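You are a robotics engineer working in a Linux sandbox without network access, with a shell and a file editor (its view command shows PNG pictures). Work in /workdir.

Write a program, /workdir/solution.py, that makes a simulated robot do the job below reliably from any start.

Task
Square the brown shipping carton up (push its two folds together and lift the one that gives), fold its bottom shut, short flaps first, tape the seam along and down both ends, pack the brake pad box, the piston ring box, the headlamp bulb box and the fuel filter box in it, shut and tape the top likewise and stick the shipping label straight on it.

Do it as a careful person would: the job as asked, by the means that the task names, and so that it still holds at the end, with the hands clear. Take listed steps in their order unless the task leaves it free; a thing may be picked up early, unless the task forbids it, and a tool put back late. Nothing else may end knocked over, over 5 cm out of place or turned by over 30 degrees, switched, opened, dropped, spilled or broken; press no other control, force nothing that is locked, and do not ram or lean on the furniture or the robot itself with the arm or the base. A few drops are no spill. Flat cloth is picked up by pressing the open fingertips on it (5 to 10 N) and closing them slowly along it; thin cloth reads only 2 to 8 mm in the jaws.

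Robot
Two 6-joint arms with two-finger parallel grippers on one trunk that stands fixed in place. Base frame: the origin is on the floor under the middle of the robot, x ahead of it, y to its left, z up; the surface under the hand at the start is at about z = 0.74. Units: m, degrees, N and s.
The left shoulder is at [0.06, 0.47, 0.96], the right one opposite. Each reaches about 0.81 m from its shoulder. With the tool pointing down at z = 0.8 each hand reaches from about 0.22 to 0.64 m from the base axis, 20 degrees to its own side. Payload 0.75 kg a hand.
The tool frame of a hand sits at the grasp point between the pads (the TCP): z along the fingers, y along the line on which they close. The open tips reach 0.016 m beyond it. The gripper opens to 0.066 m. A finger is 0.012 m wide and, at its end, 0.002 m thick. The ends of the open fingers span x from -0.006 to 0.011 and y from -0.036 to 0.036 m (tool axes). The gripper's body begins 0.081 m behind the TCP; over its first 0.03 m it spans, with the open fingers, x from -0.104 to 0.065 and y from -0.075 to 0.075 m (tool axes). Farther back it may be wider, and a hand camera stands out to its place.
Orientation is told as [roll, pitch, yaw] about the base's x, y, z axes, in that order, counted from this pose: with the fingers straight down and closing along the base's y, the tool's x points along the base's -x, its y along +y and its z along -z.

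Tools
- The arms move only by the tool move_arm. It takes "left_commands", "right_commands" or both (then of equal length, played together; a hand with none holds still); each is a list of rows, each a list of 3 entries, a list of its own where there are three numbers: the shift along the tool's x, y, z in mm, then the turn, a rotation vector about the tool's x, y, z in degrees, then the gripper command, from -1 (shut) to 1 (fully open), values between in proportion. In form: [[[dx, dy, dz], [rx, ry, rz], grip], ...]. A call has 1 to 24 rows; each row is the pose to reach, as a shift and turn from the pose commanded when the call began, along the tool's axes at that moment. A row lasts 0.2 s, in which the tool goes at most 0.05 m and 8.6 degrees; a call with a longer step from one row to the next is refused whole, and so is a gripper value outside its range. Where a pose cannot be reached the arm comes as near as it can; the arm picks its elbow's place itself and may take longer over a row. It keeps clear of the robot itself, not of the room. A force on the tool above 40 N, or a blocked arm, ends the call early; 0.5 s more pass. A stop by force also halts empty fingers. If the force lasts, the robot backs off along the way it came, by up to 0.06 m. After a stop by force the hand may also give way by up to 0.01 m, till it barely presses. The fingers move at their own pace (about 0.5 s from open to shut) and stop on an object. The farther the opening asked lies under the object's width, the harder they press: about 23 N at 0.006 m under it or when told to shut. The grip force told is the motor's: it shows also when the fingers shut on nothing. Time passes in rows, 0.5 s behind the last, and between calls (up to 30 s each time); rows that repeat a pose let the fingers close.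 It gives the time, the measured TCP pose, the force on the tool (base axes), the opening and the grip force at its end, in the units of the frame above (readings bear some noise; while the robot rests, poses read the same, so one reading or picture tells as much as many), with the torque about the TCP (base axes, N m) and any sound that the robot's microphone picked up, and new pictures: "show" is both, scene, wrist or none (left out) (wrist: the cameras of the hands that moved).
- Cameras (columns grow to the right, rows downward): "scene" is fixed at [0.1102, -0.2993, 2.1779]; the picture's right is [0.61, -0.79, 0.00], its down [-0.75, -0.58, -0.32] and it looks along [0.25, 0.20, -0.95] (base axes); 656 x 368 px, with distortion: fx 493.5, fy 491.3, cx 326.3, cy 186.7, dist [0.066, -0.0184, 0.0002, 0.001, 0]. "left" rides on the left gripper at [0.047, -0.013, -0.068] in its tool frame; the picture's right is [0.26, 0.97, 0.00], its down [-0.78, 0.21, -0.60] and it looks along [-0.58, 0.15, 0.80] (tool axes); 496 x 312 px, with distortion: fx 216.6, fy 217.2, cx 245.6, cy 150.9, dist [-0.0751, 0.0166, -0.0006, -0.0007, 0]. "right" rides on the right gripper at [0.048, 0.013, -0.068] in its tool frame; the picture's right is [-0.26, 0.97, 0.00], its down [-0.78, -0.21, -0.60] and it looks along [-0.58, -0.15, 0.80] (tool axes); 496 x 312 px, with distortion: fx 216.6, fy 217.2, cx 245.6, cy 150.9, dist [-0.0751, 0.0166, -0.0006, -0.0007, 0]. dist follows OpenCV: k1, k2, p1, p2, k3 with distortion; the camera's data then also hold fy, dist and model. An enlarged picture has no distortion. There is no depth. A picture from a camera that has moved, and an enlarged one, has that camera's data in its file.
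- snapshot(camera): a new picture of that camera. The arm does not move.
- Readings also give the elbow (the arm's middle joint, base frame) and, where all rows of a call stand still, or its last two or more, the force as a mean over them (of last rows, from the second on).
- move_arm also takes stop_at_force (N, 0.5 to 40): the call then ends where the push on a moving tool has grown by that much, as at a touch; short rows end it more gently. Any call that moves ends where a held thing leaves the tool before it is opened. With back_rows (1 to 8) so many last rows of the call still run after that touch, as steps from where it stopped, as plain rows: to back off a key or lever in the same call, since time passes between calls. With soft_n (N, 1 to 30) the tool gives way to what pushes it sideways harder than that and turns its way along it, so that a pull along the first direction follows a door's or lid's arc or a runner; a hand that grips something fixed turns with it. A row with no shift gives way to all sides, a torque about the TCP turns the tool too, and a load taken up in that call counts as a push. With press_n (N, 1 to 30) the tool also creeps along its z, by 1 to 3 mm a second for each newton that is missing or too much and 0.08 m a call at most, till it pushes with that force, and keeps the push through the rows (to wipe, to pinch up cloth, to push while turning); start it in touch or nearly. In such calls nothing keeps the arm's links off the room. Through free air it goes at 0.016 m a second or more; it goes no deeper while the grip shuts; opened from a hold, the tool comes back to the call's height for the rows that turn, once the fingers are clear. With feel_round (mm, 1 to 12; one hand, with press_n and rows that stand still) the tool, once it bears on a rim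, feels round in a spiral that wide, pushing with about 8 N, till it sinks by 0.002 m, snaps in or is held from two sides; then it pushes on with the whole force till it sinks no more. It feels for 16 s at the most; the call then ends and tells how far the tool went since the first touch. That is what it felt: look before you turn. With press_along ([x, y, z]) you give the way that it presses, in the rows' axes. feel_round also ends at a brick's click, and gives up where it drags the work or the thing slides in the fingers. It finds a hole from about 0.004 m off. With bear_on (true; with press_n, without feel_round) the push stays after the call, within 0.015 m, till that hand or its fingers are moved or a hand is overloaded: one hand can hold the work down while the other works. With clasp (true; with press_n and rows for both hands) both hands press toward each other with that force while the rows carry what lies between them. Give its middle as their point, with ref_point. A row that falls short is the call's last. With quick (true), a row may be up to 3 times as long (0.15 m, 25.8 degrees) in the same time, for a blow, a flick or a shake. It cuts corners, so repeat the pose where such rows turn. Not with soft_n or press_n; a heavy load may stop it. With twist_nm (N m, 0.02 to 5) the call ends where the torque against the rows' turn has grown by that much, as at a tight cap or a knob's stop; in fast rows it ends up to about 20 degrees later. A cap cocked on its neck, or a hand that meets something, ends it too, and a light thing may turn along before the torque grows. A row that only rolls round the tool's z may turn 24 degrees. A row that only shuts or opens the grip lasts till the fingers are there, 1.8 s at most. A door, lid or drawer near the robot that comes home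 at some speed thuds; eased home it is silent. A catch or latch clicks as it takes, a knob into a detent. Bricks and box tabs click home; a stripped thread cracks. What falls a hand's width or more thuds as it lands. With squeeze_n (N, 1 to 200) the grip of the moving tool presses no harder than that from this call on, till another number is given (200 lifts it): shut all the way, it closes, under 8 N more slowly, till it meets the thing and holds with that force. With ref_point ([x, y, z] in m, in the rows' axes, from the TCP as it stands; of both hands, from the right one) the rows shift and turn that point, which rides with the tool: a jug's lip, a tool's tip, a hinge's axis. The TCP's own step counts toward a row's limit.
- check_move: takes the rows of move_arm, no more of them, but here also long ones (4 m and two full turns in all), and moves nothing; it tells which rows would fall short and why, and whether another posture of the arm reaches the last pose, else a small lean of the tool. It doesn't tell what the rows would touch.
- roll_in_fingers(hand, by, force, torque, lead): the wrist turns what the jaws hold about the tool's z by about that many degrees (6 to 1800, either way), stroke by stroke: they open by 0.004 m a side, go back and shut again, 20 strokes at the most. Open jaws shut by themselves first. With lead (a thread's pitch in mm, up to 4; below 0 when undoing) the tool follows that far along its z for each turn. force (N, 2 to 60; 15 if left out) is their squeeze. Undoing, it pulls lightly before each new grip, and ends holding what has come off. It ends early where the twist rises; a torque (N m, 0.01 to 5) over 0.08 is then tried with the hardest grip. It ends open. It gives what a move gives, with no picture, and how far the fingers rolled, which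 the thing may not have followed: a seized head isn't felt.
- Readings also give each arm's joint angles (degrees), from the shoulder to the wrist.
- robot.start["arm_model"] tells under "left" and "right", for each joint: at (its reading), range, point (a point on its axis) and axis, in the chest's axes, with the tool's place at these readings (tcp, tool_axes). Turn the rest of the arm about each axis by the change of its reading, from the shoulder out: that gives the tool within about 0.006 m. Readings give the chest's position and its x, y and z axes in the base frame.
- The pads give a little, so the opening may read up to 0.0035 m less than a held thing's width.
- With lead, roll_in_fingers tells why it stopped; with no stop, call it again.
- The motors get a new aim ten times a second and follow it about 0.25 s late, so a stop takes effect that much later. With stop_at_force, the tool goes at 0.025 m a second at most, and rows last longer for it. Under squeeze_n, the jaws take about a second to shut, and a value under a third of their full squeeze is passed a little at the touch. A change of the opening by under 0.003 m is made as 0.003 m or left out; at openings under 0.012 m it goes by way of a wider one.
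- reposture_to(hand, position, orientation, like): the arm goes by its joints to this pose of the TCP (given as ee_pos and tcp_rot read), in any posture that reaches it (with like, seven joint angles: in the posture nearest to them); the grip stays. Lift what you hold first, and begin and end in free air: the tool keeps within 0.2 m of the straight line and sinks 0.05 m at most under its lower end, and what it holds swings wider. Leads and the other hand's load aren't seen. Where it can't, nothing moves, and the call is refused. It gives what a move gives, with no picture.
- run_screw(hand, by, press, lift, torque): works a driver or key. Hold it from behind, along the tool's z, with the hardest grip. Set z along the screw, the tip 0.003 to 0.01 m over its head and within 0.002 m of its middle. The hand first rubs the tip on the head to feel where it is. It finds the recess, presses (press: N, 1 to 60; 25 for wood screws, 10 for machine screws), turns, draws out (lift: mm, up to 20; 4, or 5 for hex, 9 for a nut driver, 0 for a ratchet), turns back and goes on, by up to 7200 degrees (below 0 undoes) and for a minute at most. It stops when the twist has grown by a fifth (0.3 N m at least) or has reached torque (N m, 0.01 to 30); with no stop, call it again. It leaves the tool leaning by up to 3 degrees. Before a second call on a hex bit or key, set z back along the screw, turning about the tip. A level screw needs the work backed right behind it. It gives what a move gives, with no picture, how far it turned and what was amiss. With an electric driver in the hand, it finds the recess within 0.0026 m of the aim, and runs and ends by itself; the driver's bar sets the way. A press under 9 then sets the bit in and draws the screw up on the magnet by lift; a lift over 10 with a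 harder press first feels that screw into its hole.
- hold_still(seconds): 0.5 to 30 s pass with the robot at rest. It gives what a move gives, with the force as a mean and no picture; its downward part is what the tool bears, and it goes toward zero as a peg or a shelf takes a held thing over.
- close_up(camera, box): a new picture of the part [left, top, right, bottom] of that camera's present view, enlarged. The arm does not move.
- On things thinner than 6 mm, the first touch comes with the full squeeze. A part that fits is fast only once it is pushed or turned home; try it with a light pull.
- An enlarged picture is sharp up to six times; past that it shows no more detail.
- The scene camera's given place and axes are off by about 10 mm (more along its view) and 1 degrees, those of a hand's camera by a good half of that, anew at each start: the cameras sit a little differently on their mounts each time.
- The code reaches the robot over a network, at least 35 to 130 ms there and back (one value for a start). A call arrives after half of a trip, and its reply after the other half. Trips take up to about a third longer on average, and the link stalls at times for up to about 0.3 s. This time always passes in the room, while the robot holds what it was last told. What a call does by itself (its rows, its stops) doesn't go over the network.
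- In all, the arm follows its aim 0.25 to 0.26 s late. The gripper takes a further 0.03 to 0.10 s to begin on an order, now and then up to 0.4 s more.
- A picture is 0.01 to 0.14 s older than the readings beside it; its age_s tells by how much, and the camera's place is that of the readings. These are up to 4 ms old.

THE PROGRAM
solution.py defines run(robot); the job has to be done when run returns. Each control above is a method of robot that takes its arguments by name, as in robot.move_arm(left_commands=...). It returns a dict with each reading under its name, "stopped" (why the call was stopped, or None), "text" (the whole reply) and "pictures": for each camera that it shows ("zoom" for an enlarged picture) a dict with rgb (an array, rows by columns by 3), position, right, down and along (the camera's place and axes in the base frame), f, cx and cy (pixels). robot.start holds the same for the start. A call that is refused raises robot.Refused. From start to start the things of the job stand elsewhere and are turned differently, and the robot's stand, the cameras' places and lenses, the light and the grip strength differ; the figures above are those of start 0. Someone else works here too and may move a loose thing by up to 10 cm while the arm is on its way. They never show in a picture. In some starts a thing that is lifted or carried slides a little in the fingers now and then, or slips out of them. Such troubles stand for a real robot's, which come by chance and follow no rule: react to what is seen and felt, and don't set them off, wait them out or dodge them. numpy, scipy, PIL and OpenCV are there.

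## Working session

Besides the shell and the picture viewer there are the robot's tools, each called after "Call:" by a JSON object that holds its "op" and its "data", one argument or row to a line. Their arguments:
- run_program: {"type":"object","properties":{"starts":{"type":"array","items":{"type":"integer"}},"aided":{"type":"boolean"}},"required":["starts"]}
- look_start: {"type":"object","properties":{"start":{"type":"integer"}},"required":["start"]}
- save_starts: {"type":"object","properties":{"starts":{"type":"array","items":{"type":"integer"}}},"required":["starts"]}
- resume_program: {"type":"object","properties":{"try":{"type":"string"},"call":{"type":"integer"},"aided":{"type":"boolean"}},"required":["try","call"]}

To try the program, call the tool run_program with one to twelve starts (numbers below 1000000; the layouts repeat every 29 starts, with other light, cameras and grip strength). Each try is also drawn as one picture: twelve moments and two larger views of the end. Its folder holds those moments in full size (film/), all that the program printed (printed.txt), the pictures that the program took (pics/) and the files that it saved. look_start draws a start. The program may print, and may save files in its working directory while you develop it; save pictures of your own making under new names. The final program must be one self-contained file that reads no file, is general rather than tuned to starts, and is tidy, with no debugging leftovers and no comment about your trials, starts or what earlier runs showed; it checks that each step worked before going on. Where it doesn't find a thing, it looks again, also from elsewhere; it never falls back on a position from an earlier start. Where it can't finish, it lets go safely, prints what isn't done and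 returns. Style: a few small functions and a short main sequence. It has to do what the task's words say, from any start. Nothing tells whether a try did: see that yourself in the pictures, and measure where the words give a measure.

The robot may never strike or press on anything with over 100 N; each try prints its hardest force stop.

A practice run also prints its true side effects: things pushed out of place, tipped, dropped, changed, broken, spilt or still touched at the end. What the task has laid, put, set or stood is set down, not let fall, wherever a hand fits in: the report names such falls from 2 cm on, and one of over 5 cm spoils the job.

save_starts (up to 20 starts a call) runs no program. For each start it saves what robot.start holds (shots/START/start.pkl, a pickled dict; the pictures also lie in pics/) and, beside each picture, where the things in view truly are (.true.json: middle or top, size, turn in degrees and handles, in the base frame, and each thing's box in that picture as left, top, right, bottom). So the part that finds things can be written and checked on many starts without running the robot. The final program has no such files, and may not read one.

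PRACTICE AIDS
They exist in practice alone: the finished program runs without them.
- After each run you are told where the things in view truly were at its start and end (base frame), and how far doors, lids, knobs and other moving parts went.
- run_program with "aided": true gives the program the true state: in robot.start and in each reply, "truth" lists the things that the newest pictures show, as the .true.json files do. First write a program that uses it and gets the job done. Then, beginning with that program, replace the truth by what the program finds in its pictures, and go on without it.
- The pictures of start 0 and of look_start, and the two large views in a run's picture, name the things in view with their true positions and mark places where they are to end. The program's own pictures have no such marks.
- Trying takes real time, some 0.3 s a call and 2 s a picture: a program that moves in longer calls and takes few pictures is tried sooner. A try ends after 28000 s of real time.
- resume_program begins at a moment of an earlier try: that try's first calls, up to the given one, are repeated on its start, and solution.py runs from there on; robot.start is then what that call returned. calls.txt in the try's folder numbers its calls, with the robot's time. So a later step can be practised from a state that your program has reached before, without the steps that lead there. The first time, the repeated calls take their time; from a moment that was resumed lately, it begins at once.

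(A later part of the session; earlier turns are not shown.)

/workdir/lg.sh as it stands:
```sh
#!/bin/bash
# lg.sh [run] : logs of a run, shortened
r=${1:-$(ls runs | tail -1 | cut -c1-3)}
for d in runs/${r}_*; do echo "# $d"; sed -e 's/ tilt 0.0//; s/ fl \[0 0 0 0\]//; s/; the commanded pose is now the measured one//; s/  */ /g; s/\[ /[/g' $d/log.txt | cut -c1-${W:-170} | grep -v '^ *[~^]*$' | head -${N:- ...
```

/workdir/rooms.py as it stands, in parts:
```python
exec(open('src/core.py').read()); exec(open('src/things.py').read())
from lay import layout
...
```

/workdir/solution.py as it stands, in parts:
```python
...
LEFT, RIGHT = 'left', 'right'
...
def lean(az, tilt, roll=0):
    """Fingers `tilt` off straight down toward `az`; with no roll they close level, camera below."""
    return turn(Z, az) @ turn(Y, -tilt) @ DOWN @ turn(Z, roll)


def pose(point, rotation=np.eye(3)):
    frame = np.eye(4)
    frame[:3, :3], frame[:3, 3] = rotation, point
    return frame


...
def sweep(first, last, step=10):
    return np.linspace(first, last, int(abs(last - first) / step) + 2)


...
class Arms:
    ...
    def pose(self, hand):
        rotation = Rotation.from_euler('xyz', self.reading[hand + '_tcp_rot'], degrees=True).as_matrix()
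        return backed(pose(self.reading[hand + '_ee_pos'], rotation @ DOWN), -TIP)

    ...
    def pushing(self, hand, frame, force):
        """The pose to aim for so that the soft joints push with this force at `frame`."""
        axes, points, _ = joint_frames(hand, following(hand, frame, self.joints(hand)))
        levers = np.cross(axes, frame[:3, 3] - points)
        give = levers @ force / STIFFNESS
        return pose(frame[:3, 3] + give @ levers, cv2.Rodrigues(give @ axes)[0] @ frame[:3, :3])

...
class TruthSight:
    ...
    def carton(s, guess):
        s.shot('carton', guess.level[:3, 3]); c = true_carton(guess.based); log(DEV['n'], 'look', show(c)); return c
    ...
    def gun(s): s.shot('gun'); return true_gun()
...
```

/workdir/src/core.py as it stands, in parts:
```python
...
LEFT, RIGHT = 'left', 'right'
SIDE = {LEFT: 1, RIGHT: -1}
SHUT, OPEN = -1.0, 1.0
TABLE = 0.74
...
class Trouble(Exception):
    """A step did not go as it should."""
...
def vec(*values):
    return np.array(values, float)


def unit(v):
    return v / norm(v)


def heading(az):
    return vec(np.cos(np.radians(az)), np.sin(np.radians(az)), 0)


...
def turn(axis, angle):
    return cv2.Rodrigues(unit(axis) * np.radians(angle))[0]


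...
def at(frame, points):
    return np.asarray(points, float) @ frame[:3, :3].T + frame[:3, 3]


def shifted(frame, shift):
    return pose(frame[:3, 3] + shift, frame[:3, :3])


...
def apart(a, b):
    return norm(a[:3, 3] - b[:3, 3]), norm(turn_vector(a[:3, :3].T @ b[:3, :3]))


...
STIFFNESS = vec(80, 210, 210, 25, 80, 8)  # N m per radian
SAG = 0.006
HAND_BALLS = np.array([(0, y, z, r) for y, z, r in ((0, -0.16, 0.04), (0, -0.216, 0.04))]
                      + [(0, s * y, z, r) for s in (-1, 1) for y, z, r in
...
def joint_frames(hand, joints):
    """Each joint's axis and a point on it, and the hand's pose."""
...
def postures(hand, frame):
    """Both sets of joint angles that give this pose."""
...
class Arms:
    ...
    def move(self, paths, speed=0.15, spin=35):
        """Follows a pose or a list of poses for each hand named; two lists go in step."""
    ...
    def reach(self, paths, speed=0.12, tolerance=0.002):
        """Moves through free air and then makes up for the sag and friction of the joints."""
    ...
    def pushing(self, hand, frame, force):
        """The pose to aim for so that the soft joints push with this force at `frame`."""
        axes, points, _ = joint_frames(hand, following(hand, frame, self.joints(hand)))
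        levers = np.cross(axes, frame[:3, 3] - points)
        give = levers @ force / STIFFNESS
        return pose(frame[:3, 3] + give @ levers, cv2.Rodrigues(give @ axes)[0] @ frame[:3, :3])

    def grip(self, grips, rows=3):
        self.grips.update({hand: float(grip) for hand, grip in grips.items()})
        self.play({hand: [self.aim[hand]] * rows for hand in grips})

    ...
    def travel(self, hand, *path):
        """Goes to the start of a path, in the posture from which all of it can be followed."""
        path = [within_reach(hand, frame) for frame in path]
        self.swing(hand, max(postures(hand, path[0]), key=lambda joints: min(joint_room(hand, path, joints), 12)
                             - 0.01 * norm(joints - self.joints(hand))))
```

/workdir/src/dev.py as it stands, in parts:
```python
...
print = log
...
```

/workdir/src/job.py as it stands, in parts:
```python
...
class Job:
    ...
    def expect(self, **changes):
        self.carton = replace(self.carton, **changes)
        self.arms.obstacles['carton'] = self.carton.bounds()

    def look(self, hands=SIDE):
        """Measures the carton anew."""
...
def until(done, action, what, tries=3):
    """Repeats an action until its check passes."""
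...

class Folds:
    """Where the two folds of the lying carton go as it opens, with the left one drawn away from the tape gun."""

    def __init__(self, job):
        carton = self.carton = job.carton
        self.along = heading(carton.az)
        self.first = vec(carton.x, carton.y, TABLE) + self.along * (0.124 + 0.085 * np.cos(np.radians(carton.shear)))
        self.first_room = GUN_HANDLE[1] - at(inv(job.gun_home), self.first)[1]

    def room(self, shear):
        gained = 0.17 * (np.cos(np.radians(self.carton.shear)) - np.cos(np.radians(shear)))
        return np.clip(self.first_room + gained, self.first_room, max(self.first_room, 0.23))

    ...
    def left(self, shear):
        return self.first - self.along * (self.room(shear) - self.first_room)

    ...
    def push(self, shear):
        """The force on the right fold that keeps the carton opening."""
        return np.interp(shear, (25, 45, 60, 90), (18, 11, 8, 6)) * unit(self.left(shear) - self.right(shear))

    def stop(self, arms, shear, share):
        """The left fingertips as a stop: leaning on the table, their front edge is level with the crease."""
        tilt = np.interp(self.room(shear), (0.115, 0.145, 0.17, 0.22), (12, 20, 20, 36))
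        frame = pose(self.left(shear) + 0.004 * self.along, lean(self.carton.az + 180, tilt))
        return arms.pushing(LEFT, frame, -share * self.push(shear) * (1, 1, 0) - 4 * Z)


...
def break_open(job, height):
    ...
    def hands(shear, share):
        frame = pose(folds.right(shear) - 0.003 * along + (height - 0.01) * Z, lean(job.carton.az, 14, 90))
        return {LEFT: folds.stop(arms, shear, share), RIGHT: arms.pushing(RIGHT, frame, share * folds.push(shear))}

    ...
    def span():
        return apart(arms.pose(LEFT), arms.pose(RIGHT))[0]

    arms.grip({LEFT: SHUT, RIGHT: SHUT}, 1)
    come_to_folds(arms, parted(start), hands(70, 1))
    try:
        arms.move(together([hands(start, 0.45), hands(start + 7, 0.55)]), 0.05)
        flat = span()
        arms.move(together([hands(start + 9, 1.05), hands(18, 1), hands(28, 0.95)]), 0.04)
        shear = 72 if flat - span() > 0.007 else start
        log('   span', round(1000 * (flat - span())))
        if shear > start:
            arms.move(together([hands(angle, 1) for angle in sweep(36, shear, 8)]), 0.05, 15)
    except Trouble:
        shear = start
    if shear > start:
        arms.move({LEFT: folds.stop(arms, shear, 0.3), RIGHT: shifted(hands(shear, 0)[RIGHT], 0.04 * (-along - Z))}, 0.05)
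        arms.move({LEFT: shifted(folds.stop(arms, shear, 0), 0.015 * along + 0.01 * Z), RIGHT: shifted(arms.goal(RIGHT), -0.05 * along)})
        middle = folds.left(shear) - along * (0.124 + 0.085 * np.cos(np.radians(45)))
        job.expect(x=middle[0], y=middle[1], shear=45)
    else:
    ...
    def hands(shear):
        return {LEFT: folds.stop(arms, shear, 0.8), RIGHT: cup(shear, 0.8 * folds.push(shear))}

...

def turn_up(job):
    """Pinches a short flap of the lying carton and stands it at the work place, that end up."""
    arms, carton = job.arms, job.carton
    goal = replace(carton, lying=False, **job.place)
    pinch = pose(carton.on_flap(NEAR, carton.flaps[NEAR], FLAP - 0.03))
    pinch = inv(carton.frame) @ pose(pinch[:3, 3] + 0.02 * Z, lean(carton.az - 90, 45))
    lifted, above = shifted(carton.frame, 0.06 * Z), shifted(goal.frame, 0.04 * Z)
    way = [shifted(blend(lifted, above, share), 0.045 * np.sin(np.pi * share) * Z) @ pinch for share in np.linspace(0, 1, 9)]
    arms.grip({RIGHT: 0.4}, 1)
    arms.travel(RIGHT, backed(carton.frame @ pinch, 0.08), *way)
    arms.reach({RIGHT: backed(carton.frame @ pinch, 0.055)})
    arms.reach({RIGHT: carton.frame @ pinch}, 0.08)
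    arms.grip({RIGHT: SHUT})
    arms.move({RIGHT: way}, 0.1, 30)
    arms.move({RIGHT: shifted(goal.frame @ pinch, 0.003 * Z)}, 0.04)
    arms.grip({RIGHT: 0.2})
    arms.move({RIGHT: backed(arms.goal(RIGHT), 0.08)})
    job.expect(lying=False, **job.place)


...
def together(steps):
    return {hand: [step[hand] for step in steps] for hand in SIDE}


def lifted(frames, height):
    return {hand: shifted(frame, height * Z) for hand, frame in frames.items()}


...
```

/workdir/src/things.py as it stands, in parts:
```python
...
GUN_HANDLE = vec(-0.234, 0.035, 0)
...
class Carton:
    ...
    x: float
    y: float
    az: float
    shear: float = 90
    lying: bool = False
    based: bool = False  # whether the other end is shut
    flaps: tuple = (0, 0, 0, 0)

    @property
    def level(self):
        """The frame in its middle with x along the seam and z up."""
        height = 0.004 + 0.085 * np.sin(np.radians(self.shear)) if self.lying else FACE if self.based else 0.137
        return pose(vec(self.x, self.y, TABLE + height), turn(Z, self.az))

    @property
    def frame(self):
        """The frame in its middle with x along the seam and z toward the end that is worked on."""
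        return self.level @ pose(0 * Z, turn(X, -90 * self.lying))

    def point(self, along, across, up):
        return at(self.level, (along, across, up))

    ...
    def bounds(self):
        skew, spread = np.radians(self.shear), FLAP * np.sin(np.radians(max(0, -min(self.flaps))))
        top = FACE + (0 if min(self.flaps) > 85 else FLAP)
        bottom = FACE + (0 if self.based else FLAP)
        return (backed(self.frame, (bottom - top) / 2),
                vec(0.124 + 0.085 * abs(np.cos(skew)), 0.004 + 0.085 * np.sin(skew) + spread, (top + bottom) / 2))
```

```bash
cd /workdir; ./lg.sh
```

```text
# runs/067_start9
== 0 survey call 1 t=0.0
== 1 square_up call 5 t=3.9
6 look (0.452,-0.021,0.747) az 102 sh 2 lying
 8 L [226 182 532] F[-1 0 -1] g0 R [-409 113 322] F[0 1 -2] g0 (0.452,-0.021,0.747) az 102 sh 2 lying
 16 reached L [227 4 6] F[0 1 3] g0 R [-221 1 14] F[0 -2 2] g0 (0.452,-0.021,0.747) az 102 sh 2 lying
 18 L [228 4 -4] F[8 6 17] g0 R [-221 1 1] F[0 0 2] g0 (0.452,-0.021,0.747) az 102 sh 2 lying
 20 L [210 3 -5] F[14 3 8] g0 R [-208 4 3] F[-10 0 -4] g0 (0.452,-0.019,0.748) az 101 sh 3 lying
 22 L [205 2 -25] F[26 3 9] g0 R [-204 5 24] F[-19 1 0] g0 (0.458,-0.021,0.77) az 101 sh 18 lying tilt 0.1
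 24 L [203 2 -33] F[23 3 9] g0 R [-202 4 31] F[-17 2 2] g0 (0.460,-0.023,0.778) az 101 sh 23 lying tilt 0.1
 span 9
 NOTE 25 stopped in row 10 (left hand): the force on the tool passed its limit at 40 N (the readings are from after the stop)
 26 L [177 2 -61] F[-2 -2 2] g0 R [-177 2 70] F[-2 -2 1] g0 (0.469,-0.055,0.814) az 99 sh 51 lying tilt 1.1
 28 L [209 3 -14] F[2 -4 7] g0 R [-208 5 12] F[-10 -2 4] g0 (0.459,-0.023,0.757) az 102 sh 9 lying
 30 L [218 7 -11] F[-8 -3 1] g0 R [-221 3 3] F[1 -2 2] g0 (0.453,-0.016,0.753) az 102 sh 7 lying
 32 L [230 7 99] F[-1 -1 -3] g0 R [-223 12 65] F[0 0 -3] g0 (0.453,-0.016,0.753) az 102 sh 7 lying
34 look (0.453,-0.016,0.753) az 102 sh 7 lying tilt 0.1
 36 L [231 7 100] F[-2 -1 -4] g0 R [-318 -23 190] F[0 -5 -1] g0 (0.453,-0.016,0.753) az 102 sh 7 lying tilt 0.1
 43 reached L [228 3 1] F[0 -2 2] g0 R [-221 1 25] F[0 2 2] g0 (0.453,-0.016,0.753) az 102 sh 7 lying
 45 L [228 3 -11] F[5 3 14] g1 R [-221 0 11] F[0 -1 2] g0 (0.453,-0.016,0.753) az 102 sh 7 lying
 47 L [210 1 -14] F[14 2 7] g0 R [-207 4 13] F[-10 1 -3] g0 (0.452,-0.014,0.757) az 102 sh 9 lying
 49 L [202 1 -37] F[27 4 12] g0 R [-200 4 34] F[-16 1 4] g0 (0.458,-0.016,0.782) az 102 sh 26 lying tilt 0.1
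 span 9
 NOTE 50 stopped in row 4 (left hand): the force on the tool passed its limit at 40 N (the readings are from after the stop)
 51 L [199 0 -43] F[-1 -2 4] g0 R [-196 4 45] F[-1 -2 2] g0 (0.459,-0.017,0.787) az 101 sh 30 lying tilt 0.1
 53 L [230 18 -14] F[-6 -2 -1] g0 R [-214 1 13] F[0 -1 2] g0 (0.461,-0.028,0.757) az 101 sh 9 lying
 55 L [244 17 97] F[-1 -1 -4] g0 R [-215 9 76] F[0 -1 -4] g0 (0.461,-0.028,0.757) az 101 sh 9 lying
57 look (0.461,-0.028,0.757) az 101 sh 9 lying tilt 0.1
 59 L [244 17 97] F[-1 -1 -4] g0 R [-317 -24 198] F[-1 -5 0] g0 (0.461,-0.028,0.757) az 101 sh 9 lying tilt 0.1
 66 reached L [226 3 -3] F[-1 -1 3] g0 R [-220 0 21] F[0 -1 2] g0 (0.461,-0.028,0.757) az 101 sh 9 lying
 68 L [226 3 -14] F[4 3 15] g1 R [-220 0 7] F[0 -1 3] g0 (0.461,-0.028,0.757) az 101 sh 9 lying
 70 L [208 1 -16] F[15 4 9] g0 R [-207 3 10] F[-10 1 -2] g0 (0.460,-0.024,0.76) az 100 sh 11 lying tilt 0.1
 72 L [202 0 -33] F[26 5 12] g0 R [-203 3 27] F[-16 2 3] g0 (0.465,-0.026,0.778) az 101 sh 24 lying tilt 0.1
 span 6
 74 L [219 8 -19] F[-7 -4 0] g0 R [-221 0 10] F[0 -1 3] g0 (0.462,-0.025,0.762) az 101 sh 12 lying
 76 L [230 8 92] F[-1 -1 -3] g0 R [-224 5 72] F[0 0 -4] g0 (0.462,-0.025,0.762) az 101 sh 12 lying
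78 look (0.462,-0.025,0.762) az 101 sh 12 lying
 80 L [230 8 93] F[-1 -2 -5] g0 R [-324 -27 195] F[0 -4 -3] g0 (0.462,-0.025,0.762) az 101 sh 12 lying
 87 reached L [226 2 -10] F[-1 -1 2] g0 R [-219 0 28] F[0 -1 2] g0 (0.462,-0.025,0.762) az 101 sh 12 lying
 89 L [226 3 -19] F[6 5 17] g0 R [-219 0 15] F[0 -2 4] g0 (0.462,-0.025,0.762) az 101 sh 12 lying
 91 L [208 -1 -19] F[17 6 14] g0 R [-206 4 17] F[-11 0 -1] g0 (0.461,-0.023,0.763) az 100 sh 13 lying
 93 L [204 -1 -29] F[24 3 10] g0 R [-203 3 28] F[-18 2 3] g0 (0.467,-0.025,0.775) az 101 sh 21 lying tilt 0.1
 95 L [203 -1 -32] F[25 4 12] g0 R [-202 4 31] F[-16 1 3] g0 (0.468,-0.026,0.777) az 101 sh 23 lying
 span 6
 97 L [217 6 -18] F[-8 -4 1] g0 R [-218 1 22] F[1 -1 2] g0 (0.462,-0.025,0.762) az 101 sh 12 lying
 99 L [229 10 89] F[0 1 -3] g0 R [-221 8 84] F[0 -1 -3] g0 (0.462,-0.025,0.762) az 101 sh 12 lying
101 look (0.462,-0.025,0.762) az 101 sh 12 lying
 103 L [228 10 90] F[-1 0 -4] g0 R [-323 -23 204] F[0 0 -3] g0 (0.462,-0.025,0.762) az 101 sh 12 lying
 110 reached L [226 3 -9] F[2 2 2] g0 R [-219 1 30] F[0 1 2] g0 (0.462,-0.025,0.762) az 101 sh 12 lying
 112 L [227 3 -18] F[10 9 20] g0 R [-219 0 16] F[-1 0 3] g0 (0.462,-0.025,0.762) az 101 sh 12 lying
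 114 L [207 -1 -20] F[18 4 14] g0 R [-206 5 18] F[-10 2 -2] g0 (0.463,-0.020,0.764) az 100 sh 14 lying
 116 L [204 -1 -31] F[25 5 14] g0 R [-203 5 29] F[-19 1 3] g0 (0.468,-0.023,0.776) az 101 sh 22 lying
 118 L [202 -1 -34] F[23 3 9] g0 R [-201 5 33] F[-16 0 3] g0 (0.469,-0.024,0.779) az 100 sh 24 lying tilt 0.1
 span 6
 120 L [218 5 -18] F[-5 -5 -1] g0 R [-219 3 25] F[1 -1 2] g0 (0.465,-0.023,0.761) az 101 sh 12 lying
 122 L [229 7 91] F[-1 0 -5] g0 R [-221 10 88] F[0 0 -4] g0 (0.465,-0.023,0.761) az 101 sh 12 lying
124 look (0.465,-0.023,0.761) az 101 sh 12 lying
 126 L [229 7 92] F[0 0 -4] g0 R [-320 -18 208] F[-1 -2 -4] g0 (0.465,-0.023,0.761) az 101 sh 12 lying
 133 reached L [226 3 -8] F[-1 -2 2] g0 R [-219 0 25] F[0 -1 1] g0 (0.465,-0.023,0.761) az 101 sh 12 lying
 135 L [225 3 -18] F[5 2 14] g0 R [-219 0 11] F[1 -1 3] g0 (0.465,-0.023,0.761) az 101 sh 12 lying
 137 L [208 2 -21] F[18 5 13] g0 R [-207 4 12] F[-10 0 -1] g0 (0.465,-0.020,0.764) az 100 sh 14 lying
 139 L [204 1 -31] F[29 5 14] g0 R [-204 4 23] F[-20 0 3] g0 (0.471,-0.023,0.776) az 101 sh 22 lying
 141 L [203 1 -33] F[26 4 13] g0 R [-203 5 26] F[-17 0 1] g0 (0.472,-0.023,0.779) az 101 sh 24 lying
 span 5
 143 L [218 7 -19] F[-8 -4 1] g0 R [-218 3 18] F[0 -2 2] g0 (0.467,-0.024,0.762) az 101 sh 12 lying
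 145 L [230 11 91] F[0 -1 -3] g0 R [-220 9 80] F[0 -1 -3] g0 (0.467,-0.024,0.762) az 101 sh 12 lying
147 look (0.467,-0.024,0.762) az 101 sh 12 lying tilt 0.1
 149 L [230 11 92] F[-1 -1 -3] g0 R [-322 -20 201] F[0 -4 -2] g0 (0.467,-0.024,0.762) az 101 sh 12 lying tilt 0.1
 156 reached L [226 3 -9] F[-1 -1 2] g0 R [-218 0 28] F[0 -2 3] g0 (0.467,-0.024,0.762) az 101 sh 12 lying
 158 L [226 3 -18] F[5 3 15] g0 R [-218 0 12] F[0 0 2] g0 (0.467,-0.024,0.762) az 101 sh 12 lying
 160 L [208 1 -21] F[18 6 14] g0 R [-206 3 14] F[-11 0 -3] g0 (0.467,-0.021,0.765) az 100 sh 14 lying
```

```bash
cd /workdir; python3 - <<'EOF'
s=open('src/job.py').read()
s=s.replace('''np.interp(shear, (25, 45, 60, 90), (18, 11, 8, 6))''','''np.interp(shear, (20, 34, 45, 60, 90), (18.5, 15, 11, 8, 6))''')
s=s.replace('''        frame = pose(self.left(shear) + 0.004 * self.along, lean(self.carton.az + 180, tilt))
        return arms.pushing(LEFT, frame, -share * self.push(shear) * (1, 1, 0) - 4 * Z)''','''        point = self.left(shear) + 0.004 * self.along + np.interp(shear, (20, 40), (0, 0.008)) * Z
        return arms.pushing(LEFT, pose(point, lean(self.carton.az + 180, tilt)), -share * self.push(shear) * (1, 1, 0))''')
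s=s.replace('''        gained = 0.17 * (np.cos(np.radians(self.carton.shear)) - np.cos(np.radians(shear)))''','''        gained = 0.2 * (np.cos(np.radians(max(self.carton.shear, 32))) - np.cos(np.radians(shear)))''')
s=s.replace('''hands(start + 9, 1.05), hands(18, 1), hands(28, 0.95)]), 0.04)
        shear = 72 if flat - span() > 0.007 else start''','''hands(start + 9, 1), hands(start + 18, 1), hands(start + 32, 1)]), 0.04)
        shear = 74 if flat - span() > 0.007 else start''')
s=s.replace("for angle in sweep(36, shear, 8)]","for angle in sweep(start + 38, shear, 8)]")
open('src/job.py','w').write(s)
EOF
./b.py -l 1 -v square_up -c 10; sed -i 's/tries=9/tries=2/; s/.square the carton up.)/"square", tries=1)/' solution.py
```

```text
(no output)
```

Call:
{"op": "run_program", "data": {
  "starts": [9],
  "aided": true
}}

```text
start 9: the program ran to its end; ended at 44 s after 49 calls; force stops 0; side effects: none; picture: runs/068_start9/film.png
truly, at the start (base frame, m): brake pad box middle [0.636, -0.421, 0.764], turned -156.0 degrees; brown shipping carton inside top [0.391, 0.052, 0.828], turned -78.0 degrees; piston ring box middle [0.589, -0.333, 0.76], turned -149.0 degrees; headlamp bulb box middle [0.505, -0.493, 0.769], turned -151.0 degrees; fuel filter box middle [0.457, -0.405, 0.768], turned -154.0 degrees; shipping label middle [0.526, 0.464, 0.824], turned -93.0 degrees; brown shipping carton left bottom flap middle [0.339, 0.077, 0.749], turned to 0.0 degrees (shut 90.0, open 0.0); brown shipping carton front bottom flap middle [0.343, 0.042, 0.742], turned to 0.0 degrees (shut 90.0, open 0.0); brown shipping carton left wall middle [0.427, 0.096, 0.749], turned to 2.0 degrees (shut 90.0, open 0.0); brown shipping carton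 back bottom flap middle [0.378, -0.124, 0.752], turned to 0.0 degrees (shut 90.0, open 0.0); brown shipping carton back wall middle [0.47, -0.104, 0.752], turned to 178.0 degrees (shut 90.0, open 0.0); brown shipping carton left top flap middle [0.515, 0.115, 0.749], turned to 0.0 degrees (shut 90.0, open 0.0); brown shipping carton front top flap middle [0.526, 0.081, 0.742], turned to 0.0 degrees (shut 90.0, open 0.0); brown shipping carton back top flap middle [0.562, -0.085, 0.752], turned to 0.0 degrees (shut 90.0, open 0.0); red tape gun middle [0.457, 0.32, 0.778], turned -3.0 degrees; spares board middle [0.538, -0.418, 0.75], turned 118.0 degrees
truly, at the end (base frame, m): brake pad box middle [0.636, -0.421, 0.764], turned -156.0 degrees; brown shipping carton inside top [0.401, 0.042, 0.828], turned -75.0 degrees; piston ring box middle [0.589, -0.333, 0.76], turned -149.0 degrees; headlamp bulb box middle [0.505, -0.493, 0.769], turned -151.0 degrees; fuel filter box middle [0.457, -0.405, 0.768], turned -154.0 degrees; shipping label middle [0.526, 0.464, 0.824], turned -93.0 degrees; brown shipping carton left wall middle [0.435, 0.087, 0.749], turned to 2.0 degrees (shut 90.0, open 0.0); red tape gun middle [0.457, 0.32, 0.778], turned -3.0 degrees; brown shipping carton left bottom flap middle [0.348, 0.064, 0.749], turned to 0.1 degrees (shut 90.0, open 0.0); brown shipping carton left top flap middle [0.522, 0.11, 0.749], turned to 0.1 degrees (shut 90.0, open 0.0); brown shipping carton front bottom flap middle [0.353, 0.029, 0.742], turned to 0.0 degrees (shut 90.0, open 0.0); brown shipping carton front top flap middle [0.535, 0.078, 0.742], turned to 0.0 degrees (shut 90.0, open 0.0); tape board middle [0.462, 0.385, 0.75], turned -93.0 degrees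; spares board middle [0.538, -0.418, 0.75], turned 118.0 degrees; brown shipping carton right top flap middle [0.584, -0.121, 0.745], turned to -0.0 degrees (shut 90.0, open 0.0); label feeder middle [0.552, 0.462, 0.786], turned -93.0 degrees
truly, parts that move: brown shipping carton left bottom flap turns from 90 (shut) to 0 (open) degrees: 0 at the start, 0 to 0.1 on the way, 0.1 at the end; brown shipping carton front bottom flap turns from 90 (shut) to 0 (open) degrees: 0 at the start, 0 to 0 on the way, 0 at the end; brown shipping carton left wall turns from 90 (shut) to 0 (open) degrees: 2 at the start, 2 to 6.5 on the way, 2 at the end; brown shipping carton back bottom flap turns from 90 (shut) to 0 (open) degrees: 0 at the start, 0 to 0.2 on the way, 0.2 at the end; brown shipping carton back wall turns from 90 (shut) to 0 (open) degrees: 178 at the start, 173.5 to 178 on the way, 178 at the end; brown shipping carton left top flap turns from 90 (shut) to 0 (open) degrees: 0 at the start, 0 to 0.1 on the way, 0.1 at the end; brown shipping carton front top flap turns from 90 (shut) to 0 (open) degrees: 0 at the start, 0 to 0 on the way, 0 at the end; brown shipping carton back top flap turns from 90 (shut) to 0 (open) degrees: 0 at the start, 0 to 0.2 on the way, 0.2 at the end
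```

```bash
cd /workdir; ./lg.sh
```

```text
# runs/068_start9
== 0 survey call 1 t=0.0
== 1 square_up call 5 t=3.9
6 look (0.452,-0.021,0.747) az 102 sh 2 lying
 8 L [226 182 532] F[-1 0 -1] g0 R [-409 113 321] F[0 4 -3] g0 (0.452,-0.021,0.747) az 102 sh 2 lying
 16 reached L [224 0 11] F[-1 -1 1] g0 R [-222 1 15] F[0 -2 2] g0 (0.452,-0.021,0.747) az 102 sh 2 lying
 18 L [224 0 -2] F[0 0 2] g0 R [-222 0 2] F[0 -1 2] g0 (0.452,-0.021,0.747) az 102 sh 2 lying
 20 L [210 4 -2] F[15 4 2] g0 R [-208 4 7] F[-9 -2 -5] g0 (0.452,-0.019,0.75) az 101 sh 2 lying
 NOTE 21 stopped in row 10 (right hand): the arm was blocked
 22 L [208 5 -9] F[-1 0 0] g0 R [-207 4 35] F[0 -2 1] g0 (0.459,-0.015,0.766) az 101 sh 6 lying
 24 L [229 4 -4] F[-5 -1 -4] g0 R [-216 14 6] F[0 0 3] g0 (0.460,-0.024,0.747) az 103 sh 2 lying
 26 L [236 5 110] F[-1 0 -4] g0 R [-217 22 68] F[1 -1 -3] g0 (0.460,-0.024,0.747) az 103 sh 2 lying
28 look (0.460,-0.024,0.747) az 103 sh 2 lying
 30 L [237 5 111] F[-1 -1 -3] g0 R [-318 -13 188] F[0 -4 -2] g0 (0.460,-0.024,0.747) az 103 sh 2 lying
 37 reached L [224 0 11] F[-1 -1 2] g0 R [-221 0 16] F[0 7 1] g0 (0.460,-0.024,0.747) az 103 sh 2 lying
 39 L [225 1 -3] F[3 1 4] g0 R [-221 1 0] F[-1 6 2] g0 (0.460,-0.024,0.747) az 103 sh 2 lying
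 41 L [209 6 -5] F[17 7 5] g0 R [-208 0 3] F[-10 -2 -5] g0 (0.460,-0.021,0.749) az 102 sh 4 lying
 NOTE 42 stopped in row 8 (right hand): the arm was blocked
 43 L [210 5 -7] F[-1 1 0] g0 R [-207 0 18] F[0 2 2] g0 (0.465,-0.020,0.75) az 102 sh 5 lying
 45 L [228 3 -4] F[-5 -3 -4] g0 R [-213 6 13] F[0 -2 2] g0 (0.466,-0.029,0.747) az 105 sh 2 lying
 47 L [235 1 110] F[0 0 -4] g0 R [-214 14 74] F[1 0 -4] g0 (0.466,-0.029,0.747) az 105 sh 2 lying
49 look (0.466,-0.029,0.747) az 105 sh 2 lying
 File "solution.py", line 532, in square_up
 until(lambda: job.look().shear > 22, lambda: break_open(job, next(heights)), 'open the carton', tries=2)
 File "solution.py", line 409, in until
 raise Trouble(f'could not {what}')
<run_path>.Trouble: could not open the carton
== end call 49 t 44.5
```

```bash
cd /workdir; cat > /tmp/c.py <<'EOF'
exec(open('/workdir/src/core.py').read())
def comp(hand,fr,d):
    out=[]
    for q in postures(hand,fr):
        ax,pt,_=joint_frames(hand,q); lev=np.cross(ax,fr[:3,3]-pt); g=lev@d/STIFFNESS
        out.append((round(norm(g@lev)*1e3,2),q.round().astype(int).tolist()))
    return out[0]
for C,az in (((.5,-.22),102),((.47,-.16),90),((.36,-.25),82),((.52,-.24),109),((.45,-.1),85)):
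    for p in (0,15,25,35):
        R=turn(heading(az),-p)@lean(az,14,90)
        print(C,az,p,R[:,2].round(2),comp(RIGHT,pose(vec(*C,.75),R),heading(az)))
for A,az in (((.41,.18),102),((.47,.25),90),((.5,.29),83),((.33,.1),111),((.46,.03),85)):
    for p in (0,15,25):
        R=turn(heading(az),-p)@lean(az+180,14,0)
        print(A,az,p,R[:,2].round(2),comp(LEFT,pose(vec(*A,.745),R),heading(az)))
EOF
python3 /tmp/c.py
```

```text
(0.5, -0.22) 102 0 [-0.05  0.24 -0.97] (np.float64(4.14), [24, 44, 82, 17, 52, 1])
(0.5, -0.22) 102 15 [ 0.2   0.29 -0.94] (np.float64(3.47), [25, 37, 98, 22, 29, -6])
(0.5, -0.22) 102 25 [ 0.35  0.32 -0.88] (np.float64(3.24), [26, 34, 107, 34, 14, -21])
(0.5, -0.22) 102 35 [ 0.49  0.35 -0.79] (np.float64(3.45), [28, 34, 114, 136, 7, -124])
(0.47, -0.16) 90 0 [ 0.    0.24 -0.97] (np.float64(3.56), [32, 42, 85, 16, 46, 21])
(0.47, -0.16) 90 15 [ 0.25  0.24 -0.94] (np.float64(3.09), [36, 37, 98, 7, 25, 29])
(0.47, -0.16) 90 25 [ 0.41  0.24 -0.88] (np.float64(3.16), [39, 35, 106, -19, 12, 53])
(0.47, -0.16) 90 35 [ 0.56  0.24 -0.79] (np.float64(3.22), [42, 35, 111, -102, 11, 135])
(0.36, -0.25) 82 0 [ 0.03  0.24 -0.97] (np.float64(1.82), [30, 23, 124, 25, 26, 16])
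(0.36, -0.25) 82 15 [ 0.28  0.2  -0.94] (np.float64(1.92), [36, 20, 133, -1, 6, 44])
(0.36, -0.25) 82 25 [ 0.44  0.18 -0.88] (np.float64(1.84), [41, 21, 138, -122, 10, 166])
(0.36, -0.25) 82 35 [ 0.58  0.16 -0.79] (np.float64(2.17), [47, 24, 141, -133, 25, -180])
(0.52, -0.24) 109 0 [-0.08  0.23 -0.97] (np.float64(4.51), [21, 46, 77, 17, 58, -7])
(0.52, -0.24) 109 15 [ 0.16  0.31 -0.94] (np.float64(3.84), [21, 39, 94, 24, 34, -19])
(0.52, -0.24) 109 25 [ 0.31  0.36 -0.88] (np.float64(3.63), [21, 36, 103, 41, 20, -38])
(0.52, -0.24) 109 35 [ 0.45  0.41 -0.79] (np.float64(3.83), [21, 35, 111, 96, 13, -95])
(0.45, -0.1) 85 0 [ 0.02  0.24 -0.97] (np.float64(3.33), [40, 45, 80, 14, 46, 36])
(0.45, -0.1) 85 15 [ 0.27  0.22 -0.94] (np.float64(3.08), [44, 40, 92, -4, 28, 51])
(0.45, -0.1) 85 25 [ 0.43  0.21 -0.88] (np.float64(3.22), [48, 39, 98, -32, 20, 77])
(0.45, -0.1) 85 35 [ 0.58  0.19 -0.79] (np.float64(3.27), [51, 39, 102, -73, 20, 118])
(0.41, 0.18) 102 0 [ 0.05 -0.24 -0.97] (np.float64(2.38), [35, 33, 105, 18, 33, -57])
(0.41, 0.18) 102 15 [ 0.3  -0.18 -0.94] (np.float64(2.46), [41, 30, 114, -11, 16, -28])
(0.41, 0.18) 102 25 [ 0.45 -0.15 -0.88] (np.float64(2.62), [46, 30, 118, -64, 14, 25])
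(0.47, 0.25) 90 0 [-0.   -0.24 -0.97] (np.float64(3.19), [22, 37, 97, 20, 42, -82])
(0.47, 0.25) 90 15 [ 0.25 -0.24 -0.94] (np.float64(2.64), [25, 32, 110, 19, 20, -84])
(0.47, 0.25) 90 25 [ 0.41 -0.24 -0.88] (np.float64(2.49), [28, 30, 118, 21, 4, -86])
(0.5, 0.29) 83 0 [-0.03 -0.24 -0.97] (np.float64(3.69), [16, 40, 91, 19, 48, -93])
(0.5, 0.29) 83 15 [ 0.22 -0.27 -0.94] (np.float64(3.07), [17, 34, 106, 27, 26, -104])
(0.5, 0.29) 83 25 [ 0.38 -0.29 -0.88] (np.float64(3.05), [18, 32, 114, 53, 11, -132])
(0.33, 0.1) 111 0 [ 0.09 -0.23 -0.97] (np.float64(2.05), [52, 32, 107, 9, 28, -24])
(0.33, 0.1) 111 15 [ 0.32 -0.14 -0.94] (np.float64(2.19), [60, 32, 110, -30, 25, 15])
(0.33, 0.1) 111 25 [ 0.47 -0.08 -0.88] (np.float64(2.17), [64, 33, 111, -53, 29, 38])
(0.46, 0.03) 85 0 [-0.02 -0.24 -0.97] (np.float64(4.43), [44, 57, 56, 13, 59, -57])
(0.46, 0.03) 85 15 [ 0.23 -0.26 -0.94] (np.float64(3.96), [48, 49, 73, 1, 37, -50])
(0.46, 0.03) 85 25 [ 0.39 -0.28 -0.88] (np.float64(3.86), [50, 47, 82, -17, 25, -34])
```

```bash
cd /workdir; python3 - <<'EOF'
s=open('src/job.py').read()
s=s.replace('''np.interp(shear, (20, 40), (0, 0.008)) * Z
        return arms.pushing(LEFT, pose(point, lean(self.carton.az + 180, tilt)), -share''','''np.interp(shear, (20, 40), (-0.002, 0.008)) * Z
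        return arms.pushing(LEFT, pose(point, self.pitch @ lean(self.carton.az + 180, tilt)), -share''')
s=s.replace('''        self.along = heading(carton.az)
''','''        self.along = heading(carton.az)
        self.pitch = turn(self.along, -12)  # hands in line with the forearms give way less
''')
s=s.replace("lean(job.carton.az, 14, 90))","folds.pitch @ lean(job.carton.az, 14, 90))")
s=s.replace("(18.5, 15, 11, 8, 6)","(18, 14.5, 11, 8, 6)")
open('src/job.py','w').write(s)
c=open('src/core.py').read()
c=c.replace('''        give = levers @ force / STIFFNESS
''','''        give = levers @ force / STIFFNESS
        give *= min(1, MOST_GIVE / (norm(give @ levers) + 1e-9))
''').replace("SAG = 0.006\n","SAG, MOST_GIVE = 0.006, 0.062\n")
open('src/core.py','w').write(c)
EOF
./b.py -l 1 -v square_up -c 10; sed -i 's/tries=9/tries=2/; s/.square the carton up.)/"square", tries=1)/' solution.py
```

```text
(no output)
```

Call:
{"op": "run_program", "data": {
  "starts": [9],
  "aided": true
}}

```text
start 9: the program ran to its end; ended at 55 s after 63 calls; force stops 0; side effects: none; picture: runs/069_start9/film.png
truly, at the start (base frame, m): brake pad box middle [0.636, -0.421, 0.764], turned -156.0 degrees; brown shipping carton inside top [0.391, 0.052, 0.828], turned -78.0 degrees; piston ring box middle [0.589, -0.333, 0.76], turned -149.0 degrees; headlamp bulb box middle [0.505, -0.493, 0.769], turned -151.0 degrees; fuel filter box middle [0.457, -0.405, 0.768], turned -154.0 degrees; shipping label middle [0.526, 0.464, 0.824], turned -93.0 degrees; brown shipping carton left bottom flap middle [0.339, 0.077, 0.749], turned to 0.0 degrees (shut 90.0, open 0.0); brown shipping carton front bottom flap middle [0.343, 0.042, 0.742], turned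 to 0.0 degrees (shut 90.0, open 0.0); brown shipping carton left wall middle [0.427, 0.096, 0.749], turned to 2.0 degrees (shut 90.0, open 0.0); brown shipping carton back bottom flap middle [0.378, -0.124, 0.752], turned to 0.0 degrees (shut 90.0, open 0.0); brown shipping carton back wall middle [0.47, -0.104, 0.752], turned to 178.0 degrees (shut 90.0, open 0.0); brown shipping carton left top flap middle [0.515, 0.115, 0.749], turned to 0.0 degrees (shut 90.0, open 0.0); brown shipping carton front top flap middle [0.526, 0.081, 0.742], turned to 0.0 degrees (shut 90.0, open 0.0); brown shipping carton back top flap middle [0.562, -0.085, 0.752], turned to 0.0 degrees (shut 90.0, open 0.0); red tape gun middle [0.457, 0.32, 0.778], turned -3.0 degrees; spares board middle [0.538, -0.418, 0.75], turned 118.0 degrees
truly, at the end (base frame, m): brake pad box middle [0.636, -0.421, 0.764], turned -156.0 degrees; brown shipping carton inside top [0.415, -0.043, 0.828], turned -77.0 degrees; piston ring box middle [0.589, -0.333, 0.76], turned -149.0 degrees; headlamp bulb box middle [0.505, -0.493, 0.769], turned -151.0 degrees; fuel filter box middle [0.457, -0.405, 0.768], turned -154.0 degrees; shipping label middle [0.526, 0.464, 0.824], turned -93.0 degrees; brown shipping carton left wall middle [0.45, 0.005, 0.77], turned to 16.5 degrees (shut 90.0, open 0.0); brown shipping carton left bottom flap middle [0.362, -0.015, 0.77], turned to 0.0 degrees (shut 90.0, open 0.0); brown shipping carton left top flap middle [0.538, 0.025, 0.77], turned to 0.0 degrees (shut 90.0, open 0.0); spares board middle [0.538, -0.418, 0.75], turned 118.0 degrees; brown shipping carton front bottom flap middle [0.367, -0.054, 0.742], turned to 0.0 degrees (shut 90.0, open 0.0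); brown shipping carton front top flap middle [0.55, -0.012, 0.742], turned to 0.1 degrees (shut 90.0, open 0.0); red tape gun middle [0.457, 0.32, 0.778], turned -3.0 degrees; brown shipping carton right wall middle [0.503, -0.23, 0.766], turned to 16.5 degrees (shut 90.0, open 0.0); brown shipping carton back wall middle [0.495, -0.192, 0.794], turned to 163.5 degrees (shut 90.0, open 0.0); brown shipping carton right bottom flap middle [0.416, -0.25, 0.766], turned to -0.0 degrees (shut 90.0, open 0.0)
truly, parts that move: brown shipping carton left bottom flap turns from 90 (shut) to 0 (open) degrees: 0 at the start, 0 to 0 on the way, 0 at the end; brown shipping carton front bottom flap turns from 90 (shut) to 0 (open) degrees: 0 at the start, 0 to 0 on the way, 0 at the end; brown shipping carton left wall turns from 90 (shut) to 0 (open) degrees: 2 at the start, 2 to 70.9 on the way, 16.5 at the end; brown shipping carton back bottom flap turns from 90 (shut) to 0 (open) degrees: 0 at the start, 0 to 0 on the way, 0 at the end; brown shipping carton back wall turns from 90 (shut) to 0 (open) degrees: 178 at the start, 109.2 to 178 on the way, 163.5 at the end; brown shipping carton left top flap turns from 90 (shut) to 0 (open) degrees: 0 at the start, 0 to 0 on the way, 0 at the end; brown shipping carton front top flap turns from 90 (shut) to 0 (open) degrees: 0 at the start, 0 to 0.1 on the way, 0.1 at the end; brown shipping carton back top flap turns from 90 (shut) to 0 (open) degrees: 0 at the start, 0 to 0 on the way, 0 at the end
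```

```bash
cd /workdir; ./lg.sh
```

```text
# runs/069_start9
== 0 survey call 1 t=0.0
== 1 square_up call 5 t=4.1
6 look (0.452,-0.021,0.747) az 102 sh 2 lying
 8 L [226 183 533] F[-5 -2 6] g0 R [-409 113 321] F[1 4 -4] g0 (0.452,-0.021,0.747) az 102 sh 2 lying
 16 reached L [224 1 9] F[1 0 1] g0 R [-221 1 14] F[0 1 2] g0 (0.452,-0.021,0.747) az 102 sh 2 lying
 18 L [224 1 -5] F[0 1 2] g0 R [-221 1 1] F[1 -1 2] g0 (0.452,-0.021,0.747) az 102 sh 2 lying
 20 L [215 4 -8] F[15 3 5] g0 R [-206 4 3] F[-11 0 -5] g0 (0.453,-0.023,0.749) az 101 sh 4 lying
 22 L [211 3 -32] F[19 2 0] g0 R [-203 4 27] F[-18 2 0] g0 (0.457,-0.018,0.774) az 101 sh 20 lying
 24 L [204 4 -44] F[14 1 -4] g0 R [-197 4 40] F[-15 0 3] g0 (0.456,-0.013,0.786) az 102 sh 30 lying tilt 0.1
 span 11
 26 L [165 1 -70] F[14 2 3] g0 R [-164 4 71] F[-6 0 5] g0 (0.463,-0.048,0.82) az 101 sh 62 lying
 28 L [152 0 -75] F[13 3 3] g0 R [-153 3 77] F[-5 2 6] g0 (0.463,-0.058,0.825) az 101 sh 71 lying
 30 L [178 0 -58] F[6 1 3] g0 R [-179 3 61] F[-4 -1 6] g0 (0.471,-0.087,0.809) az 103 sh 49 lying tilt 0.1
 32 L [212 3 -17] F[-5 -3 -5] g0 R [-194 5 95] F[0 -3 0] g0 (0.474,-0.110,0.766) az 103 sh 15 lying
 34 L [216 4 100] F[-1 0 -4] g0 R [-192 10 163] F[0 -1 -3] g0 (0.474,-0.110,0.766) az 103 sh 15 lying
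36 look (0.474,-0.110,0.766) az 103 sh 15 lying
 38 L [216 4 101] F[-1 0 -4] g0 R [-292 8 166] F[1 6 -2] g0 (0.474,-0.110,0.766) az 103 sh 15 lying
 45 reached L [221 0 -9] F[-1 0 2] g0 R [-217 0 37] F[1 -2 2] g0 (0.474,-0.110,0.766) az 103 sh 15 lying
 47 L [221 -1 -17] F[11 8 18] g0 R [-218 -1 25] F[1 -1 3] g0 (0.474,-0.110,0.766) az 103 sh 15 lying
 49 L [202 -3 -20] F[9 1 6] g0 R [-201 1 27] F[-6 -3 -2] g0 (0.471,-0.103,0.77) az 102 sh 18 lying tilt 0.1
 51 L [181 -3 -41] F[14 2 8] g0 R [-187 1 52] F[-8 0 0] g0 (0.469,-0.092,0.797) az 102 sh 39 lying
 53 L [177 -3 -43] F[13 2 6] g0 R [-185 1 55] F[-6 0 -1] g0 (0.468,-0.092,0.801) az 101 sh 42 lying
 span 31
 55 L [150 -5 -64] F[9 0 5] g0 R [-153 1 77] F[-5 -1 5] g0 (0.465,-0.064,0.823) az 102 sh 70 lying tilt 0.1
 57 L [173 -2 -51] F[2 0 4] g0 R [-178 1 63] F[-1 -1 4] g0 (0.472,-0.088,0.808) az 103 sh 49 lying
 59 L [216 4 -19] F[-5 -3 -5] g0 R [-196 1 97] F[-1 -2 0] g0 (0.477,-0.113,0.768) az 103 sh 16 lying
 61 L [218 4 100] F[-1 0 -5] g0 R [-194 6 163] F[0 -1 -4] g0 (0.477,-0.113,0.768) az 103 sh 16 lying
63 look (0.477,-0.113,0.768) az 103 sh 16 lying
 File "solution.py", line 534, in square_up
 until(lambda: job.look().shear > 22, lambda: break_open(job, next(heights)), 'open the carton', tries=2)
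 File "solution.py", line 410, in until
 raise Trouble(f'could not {what}')
<run_path>.Trouble: could not open the carton
== end call 63 t 54.6
```

```bash
cd /workdir; python3 - <<'EOF'
s=open('src/job.py').read()
a=s.index('class Folds:'); b=s.index('def turn_up(job):')
new='''class Squeeze:
    """Where the hands go as the lying carton opens, with its left fold drawn away from the tape gun."""

    def __init__(self, job, depth):
        self.arms, self.carton, self.depth = job.arms, job.carton, depth
        self.along = heading(self.carton.az)
        self.pitch = turn(self.along, -12)  # hands in line with the forearms give way less
        self.first = vec(self.carton.x, self.carton.y, TABLE) + self.along * self.carton.half_length
        self.first_room = GUN_HANDLE[1] - at(inv(job.gun_home), self.first)[1]

    def room(self, shear):
        gained = 0.2 * (np.cos(np.radians(max(self.carton.shear, 32))) - np.cos(np.radians(shear)))
        return np.clip(self.first_room + gained, self.first_room, max(self.first_room, 0.22))

    def wall(self, shear):
        return Z * np.sin(np.radians(shear)) - self.along * np.cos(np.radians(shear))

    def left_fold(self, shear):
        return self.first - self.along * (self.room(shear) - self.first_room)

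    def push(self, shear):
        """The force on the right fold: toward the left fold at first, then down the wall so that nothing slides."""
        squeeze = np.interp(shear, (20, 34, 45, 60, 78, 82), (18, 14.5, 11, 8, 6, 0))
        bearing = np.interp(shear, (74, 82, 110, 140), (0, 11, 10, 5))
        return (squeeze * unit(0.24 * self.along - 0.17 * self.wall(shear))
                + bearing * (0.35 * self.wall(shear + 90) - self.wall(shear)))

    def left(self, shear, share=1.0):
        """The left fingertips as a stop: leaning on the table, their front edge is level with the crease."""
        tilt = np.interp(self.room(shear), (0.115, 0.145, 0.17, 0.21), (12, 20, 20, 36))
        point = self.left_fold(shear) + 0.004 * self.along + np.interp(shear, (20, 40), (-0.002, 0.008)) * Z
        frame = pose(point, self.pitch @ lean(self.carton.az + 180, tilt))
        return self.arms.pushing(LEFT, frame, -share * self.push(min(shear, 70)) * (1, 1, 0))

    def right(self, shear, share=1.0):
        """The flank of the right fingers on the other fold, rolling over it as it rises."""
        fold = self.left_fold(shear) - 0.244 * self.along + 0.17 * self.wall(shear) + 0.008 * Z
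        frame = pose(fold, self.pitch @ lean(self.carton.az, np.interp(shear, (30, 80), (14, -35)), 90))
        return self.arms.pushing(RIGHT, frame @ pose((0, 0.005, self.depth)), share * self.push(shear))

    def both(self, shear, share=1.0):
        return {LEFT: self.left(shear, share), RIGHT: self.right(shear, share)}

    def parted(self, shear):
        return {hand: shifted(frame, 0.011 * SIDE[hand] * self.along) for hand, frame in self.both(shear, 0).items()}


def squeeze_open(job, depth):
    """Pushes the two folds together, lifts the right one and takes it well past square, since card springs back."""
    arms, squeeze, start = job.arms, Squeeze(job, depth), job.carton.shear
    along = squeeze.along

    def span():
        return apart(arms.pose(LEFT), arms.pose(RIGHT))[0]

    arms.grip({LEFT: SHUT, RIGHT: SHUT}, 1)
    for hand, frame in squeeze.parted(start).items():
        arms.travel(hand, shifted(frame, 0.09 * Z), frame, *(squeeze.both(shear)[hand] for shear in sweep(start, 82)))
    arms.reach(lifted(squeeze.parted(start), 0.015), tolerance=0.0015)
    arms.move(squeeze.parted(start), 0.04)
    if start < 20:
        try:
            arms.move(together([squeeze.both(start, 0.45), squeeze.both(start + 7, 0.55)]), 0.05)
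            flat = span()
            arms.move(together([squeeze.both(start + rise) for rise in (9, 18, 32)]), 0.04)
            if flat - span() < 0.007:
                raise Trouble('the folds did not give')
        except Trouble:
            arms.move(together([squeeze.both(start + 6, 0.45), lifted(squeeze.parted(start), 0.008)]), 0.06)
            raise
        start += 38
    arms.move(together([squeeze.both(shear) for shear in sweep(min(start, 74), 82, 6)]), 0.05, 20)
    away = squeeze.left(82, 0)
    arms.move({LEFT: [shifted(away, 0.03 * along + 0.03 * Z), shifted(away, 0.16 * along + 0.17 * Z)]})
    arms.move({RIGHT: [squeeze.right(shear) for shear in (*sweep(90, 145), *sweep(135, 100))]}, 0.05)
    arms.move({RIGHT: [squeeze.right(92, 0), shifted(squeeze.right(85, 0), 0.07 * Z)]}, 0.05)
    middle = squeeze.left_fold(90) - 0.124 * along
    job.expect(x=middle[0], y=middle[1], shear=90)


def square_up(job):
    depths = cycle((0.009, 0.006, 0.012))
    until(lambda: abs(job.look().shear - 90) < 7, lambda: squeeze_open(job, next(depths)), 'square the carton up', tries=9)


'''
open('src/job.py','w').write(s[:a]+new+s[b:])
t=open('src/things.py').read()
t=t.replace('''    def point(self, along''','''    @property
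    def half_length(self):
        return 0.124 + 0.085 * abs(np.cos(np.radians(self.shear)))

    def point(self, along''').replace("vec(0.124 + 0.085 * abs(np.cos(skew)), 0.004","vec(self.half_length, 0.004")
open('src/things.py','w').write(t)
EOF
python3 -c "
exec(open('/workdir/src/core.py').read())
print(lean(90,14,90).round(2))"
./b.py -l 1 -v square_up -c 8; sed -i 's/tries=9/tries=1/' solution.py
```

```text
[[-1.   -0.    0.  ]
 [ 0.    0.97  0.24]
 [-0.    0.24 -0.97]]
```

```bash
cd /workdir; sed -i 's/frame @ pose((0, 0.005, self.depth))/frame @ pose((0, -0.005, self.depth))/' src/job.py; ./b.py -l 1 -v square_up -c 8; sed -i 's/tries=9/tries=1/' solution.py
```

```text
(no output)
```

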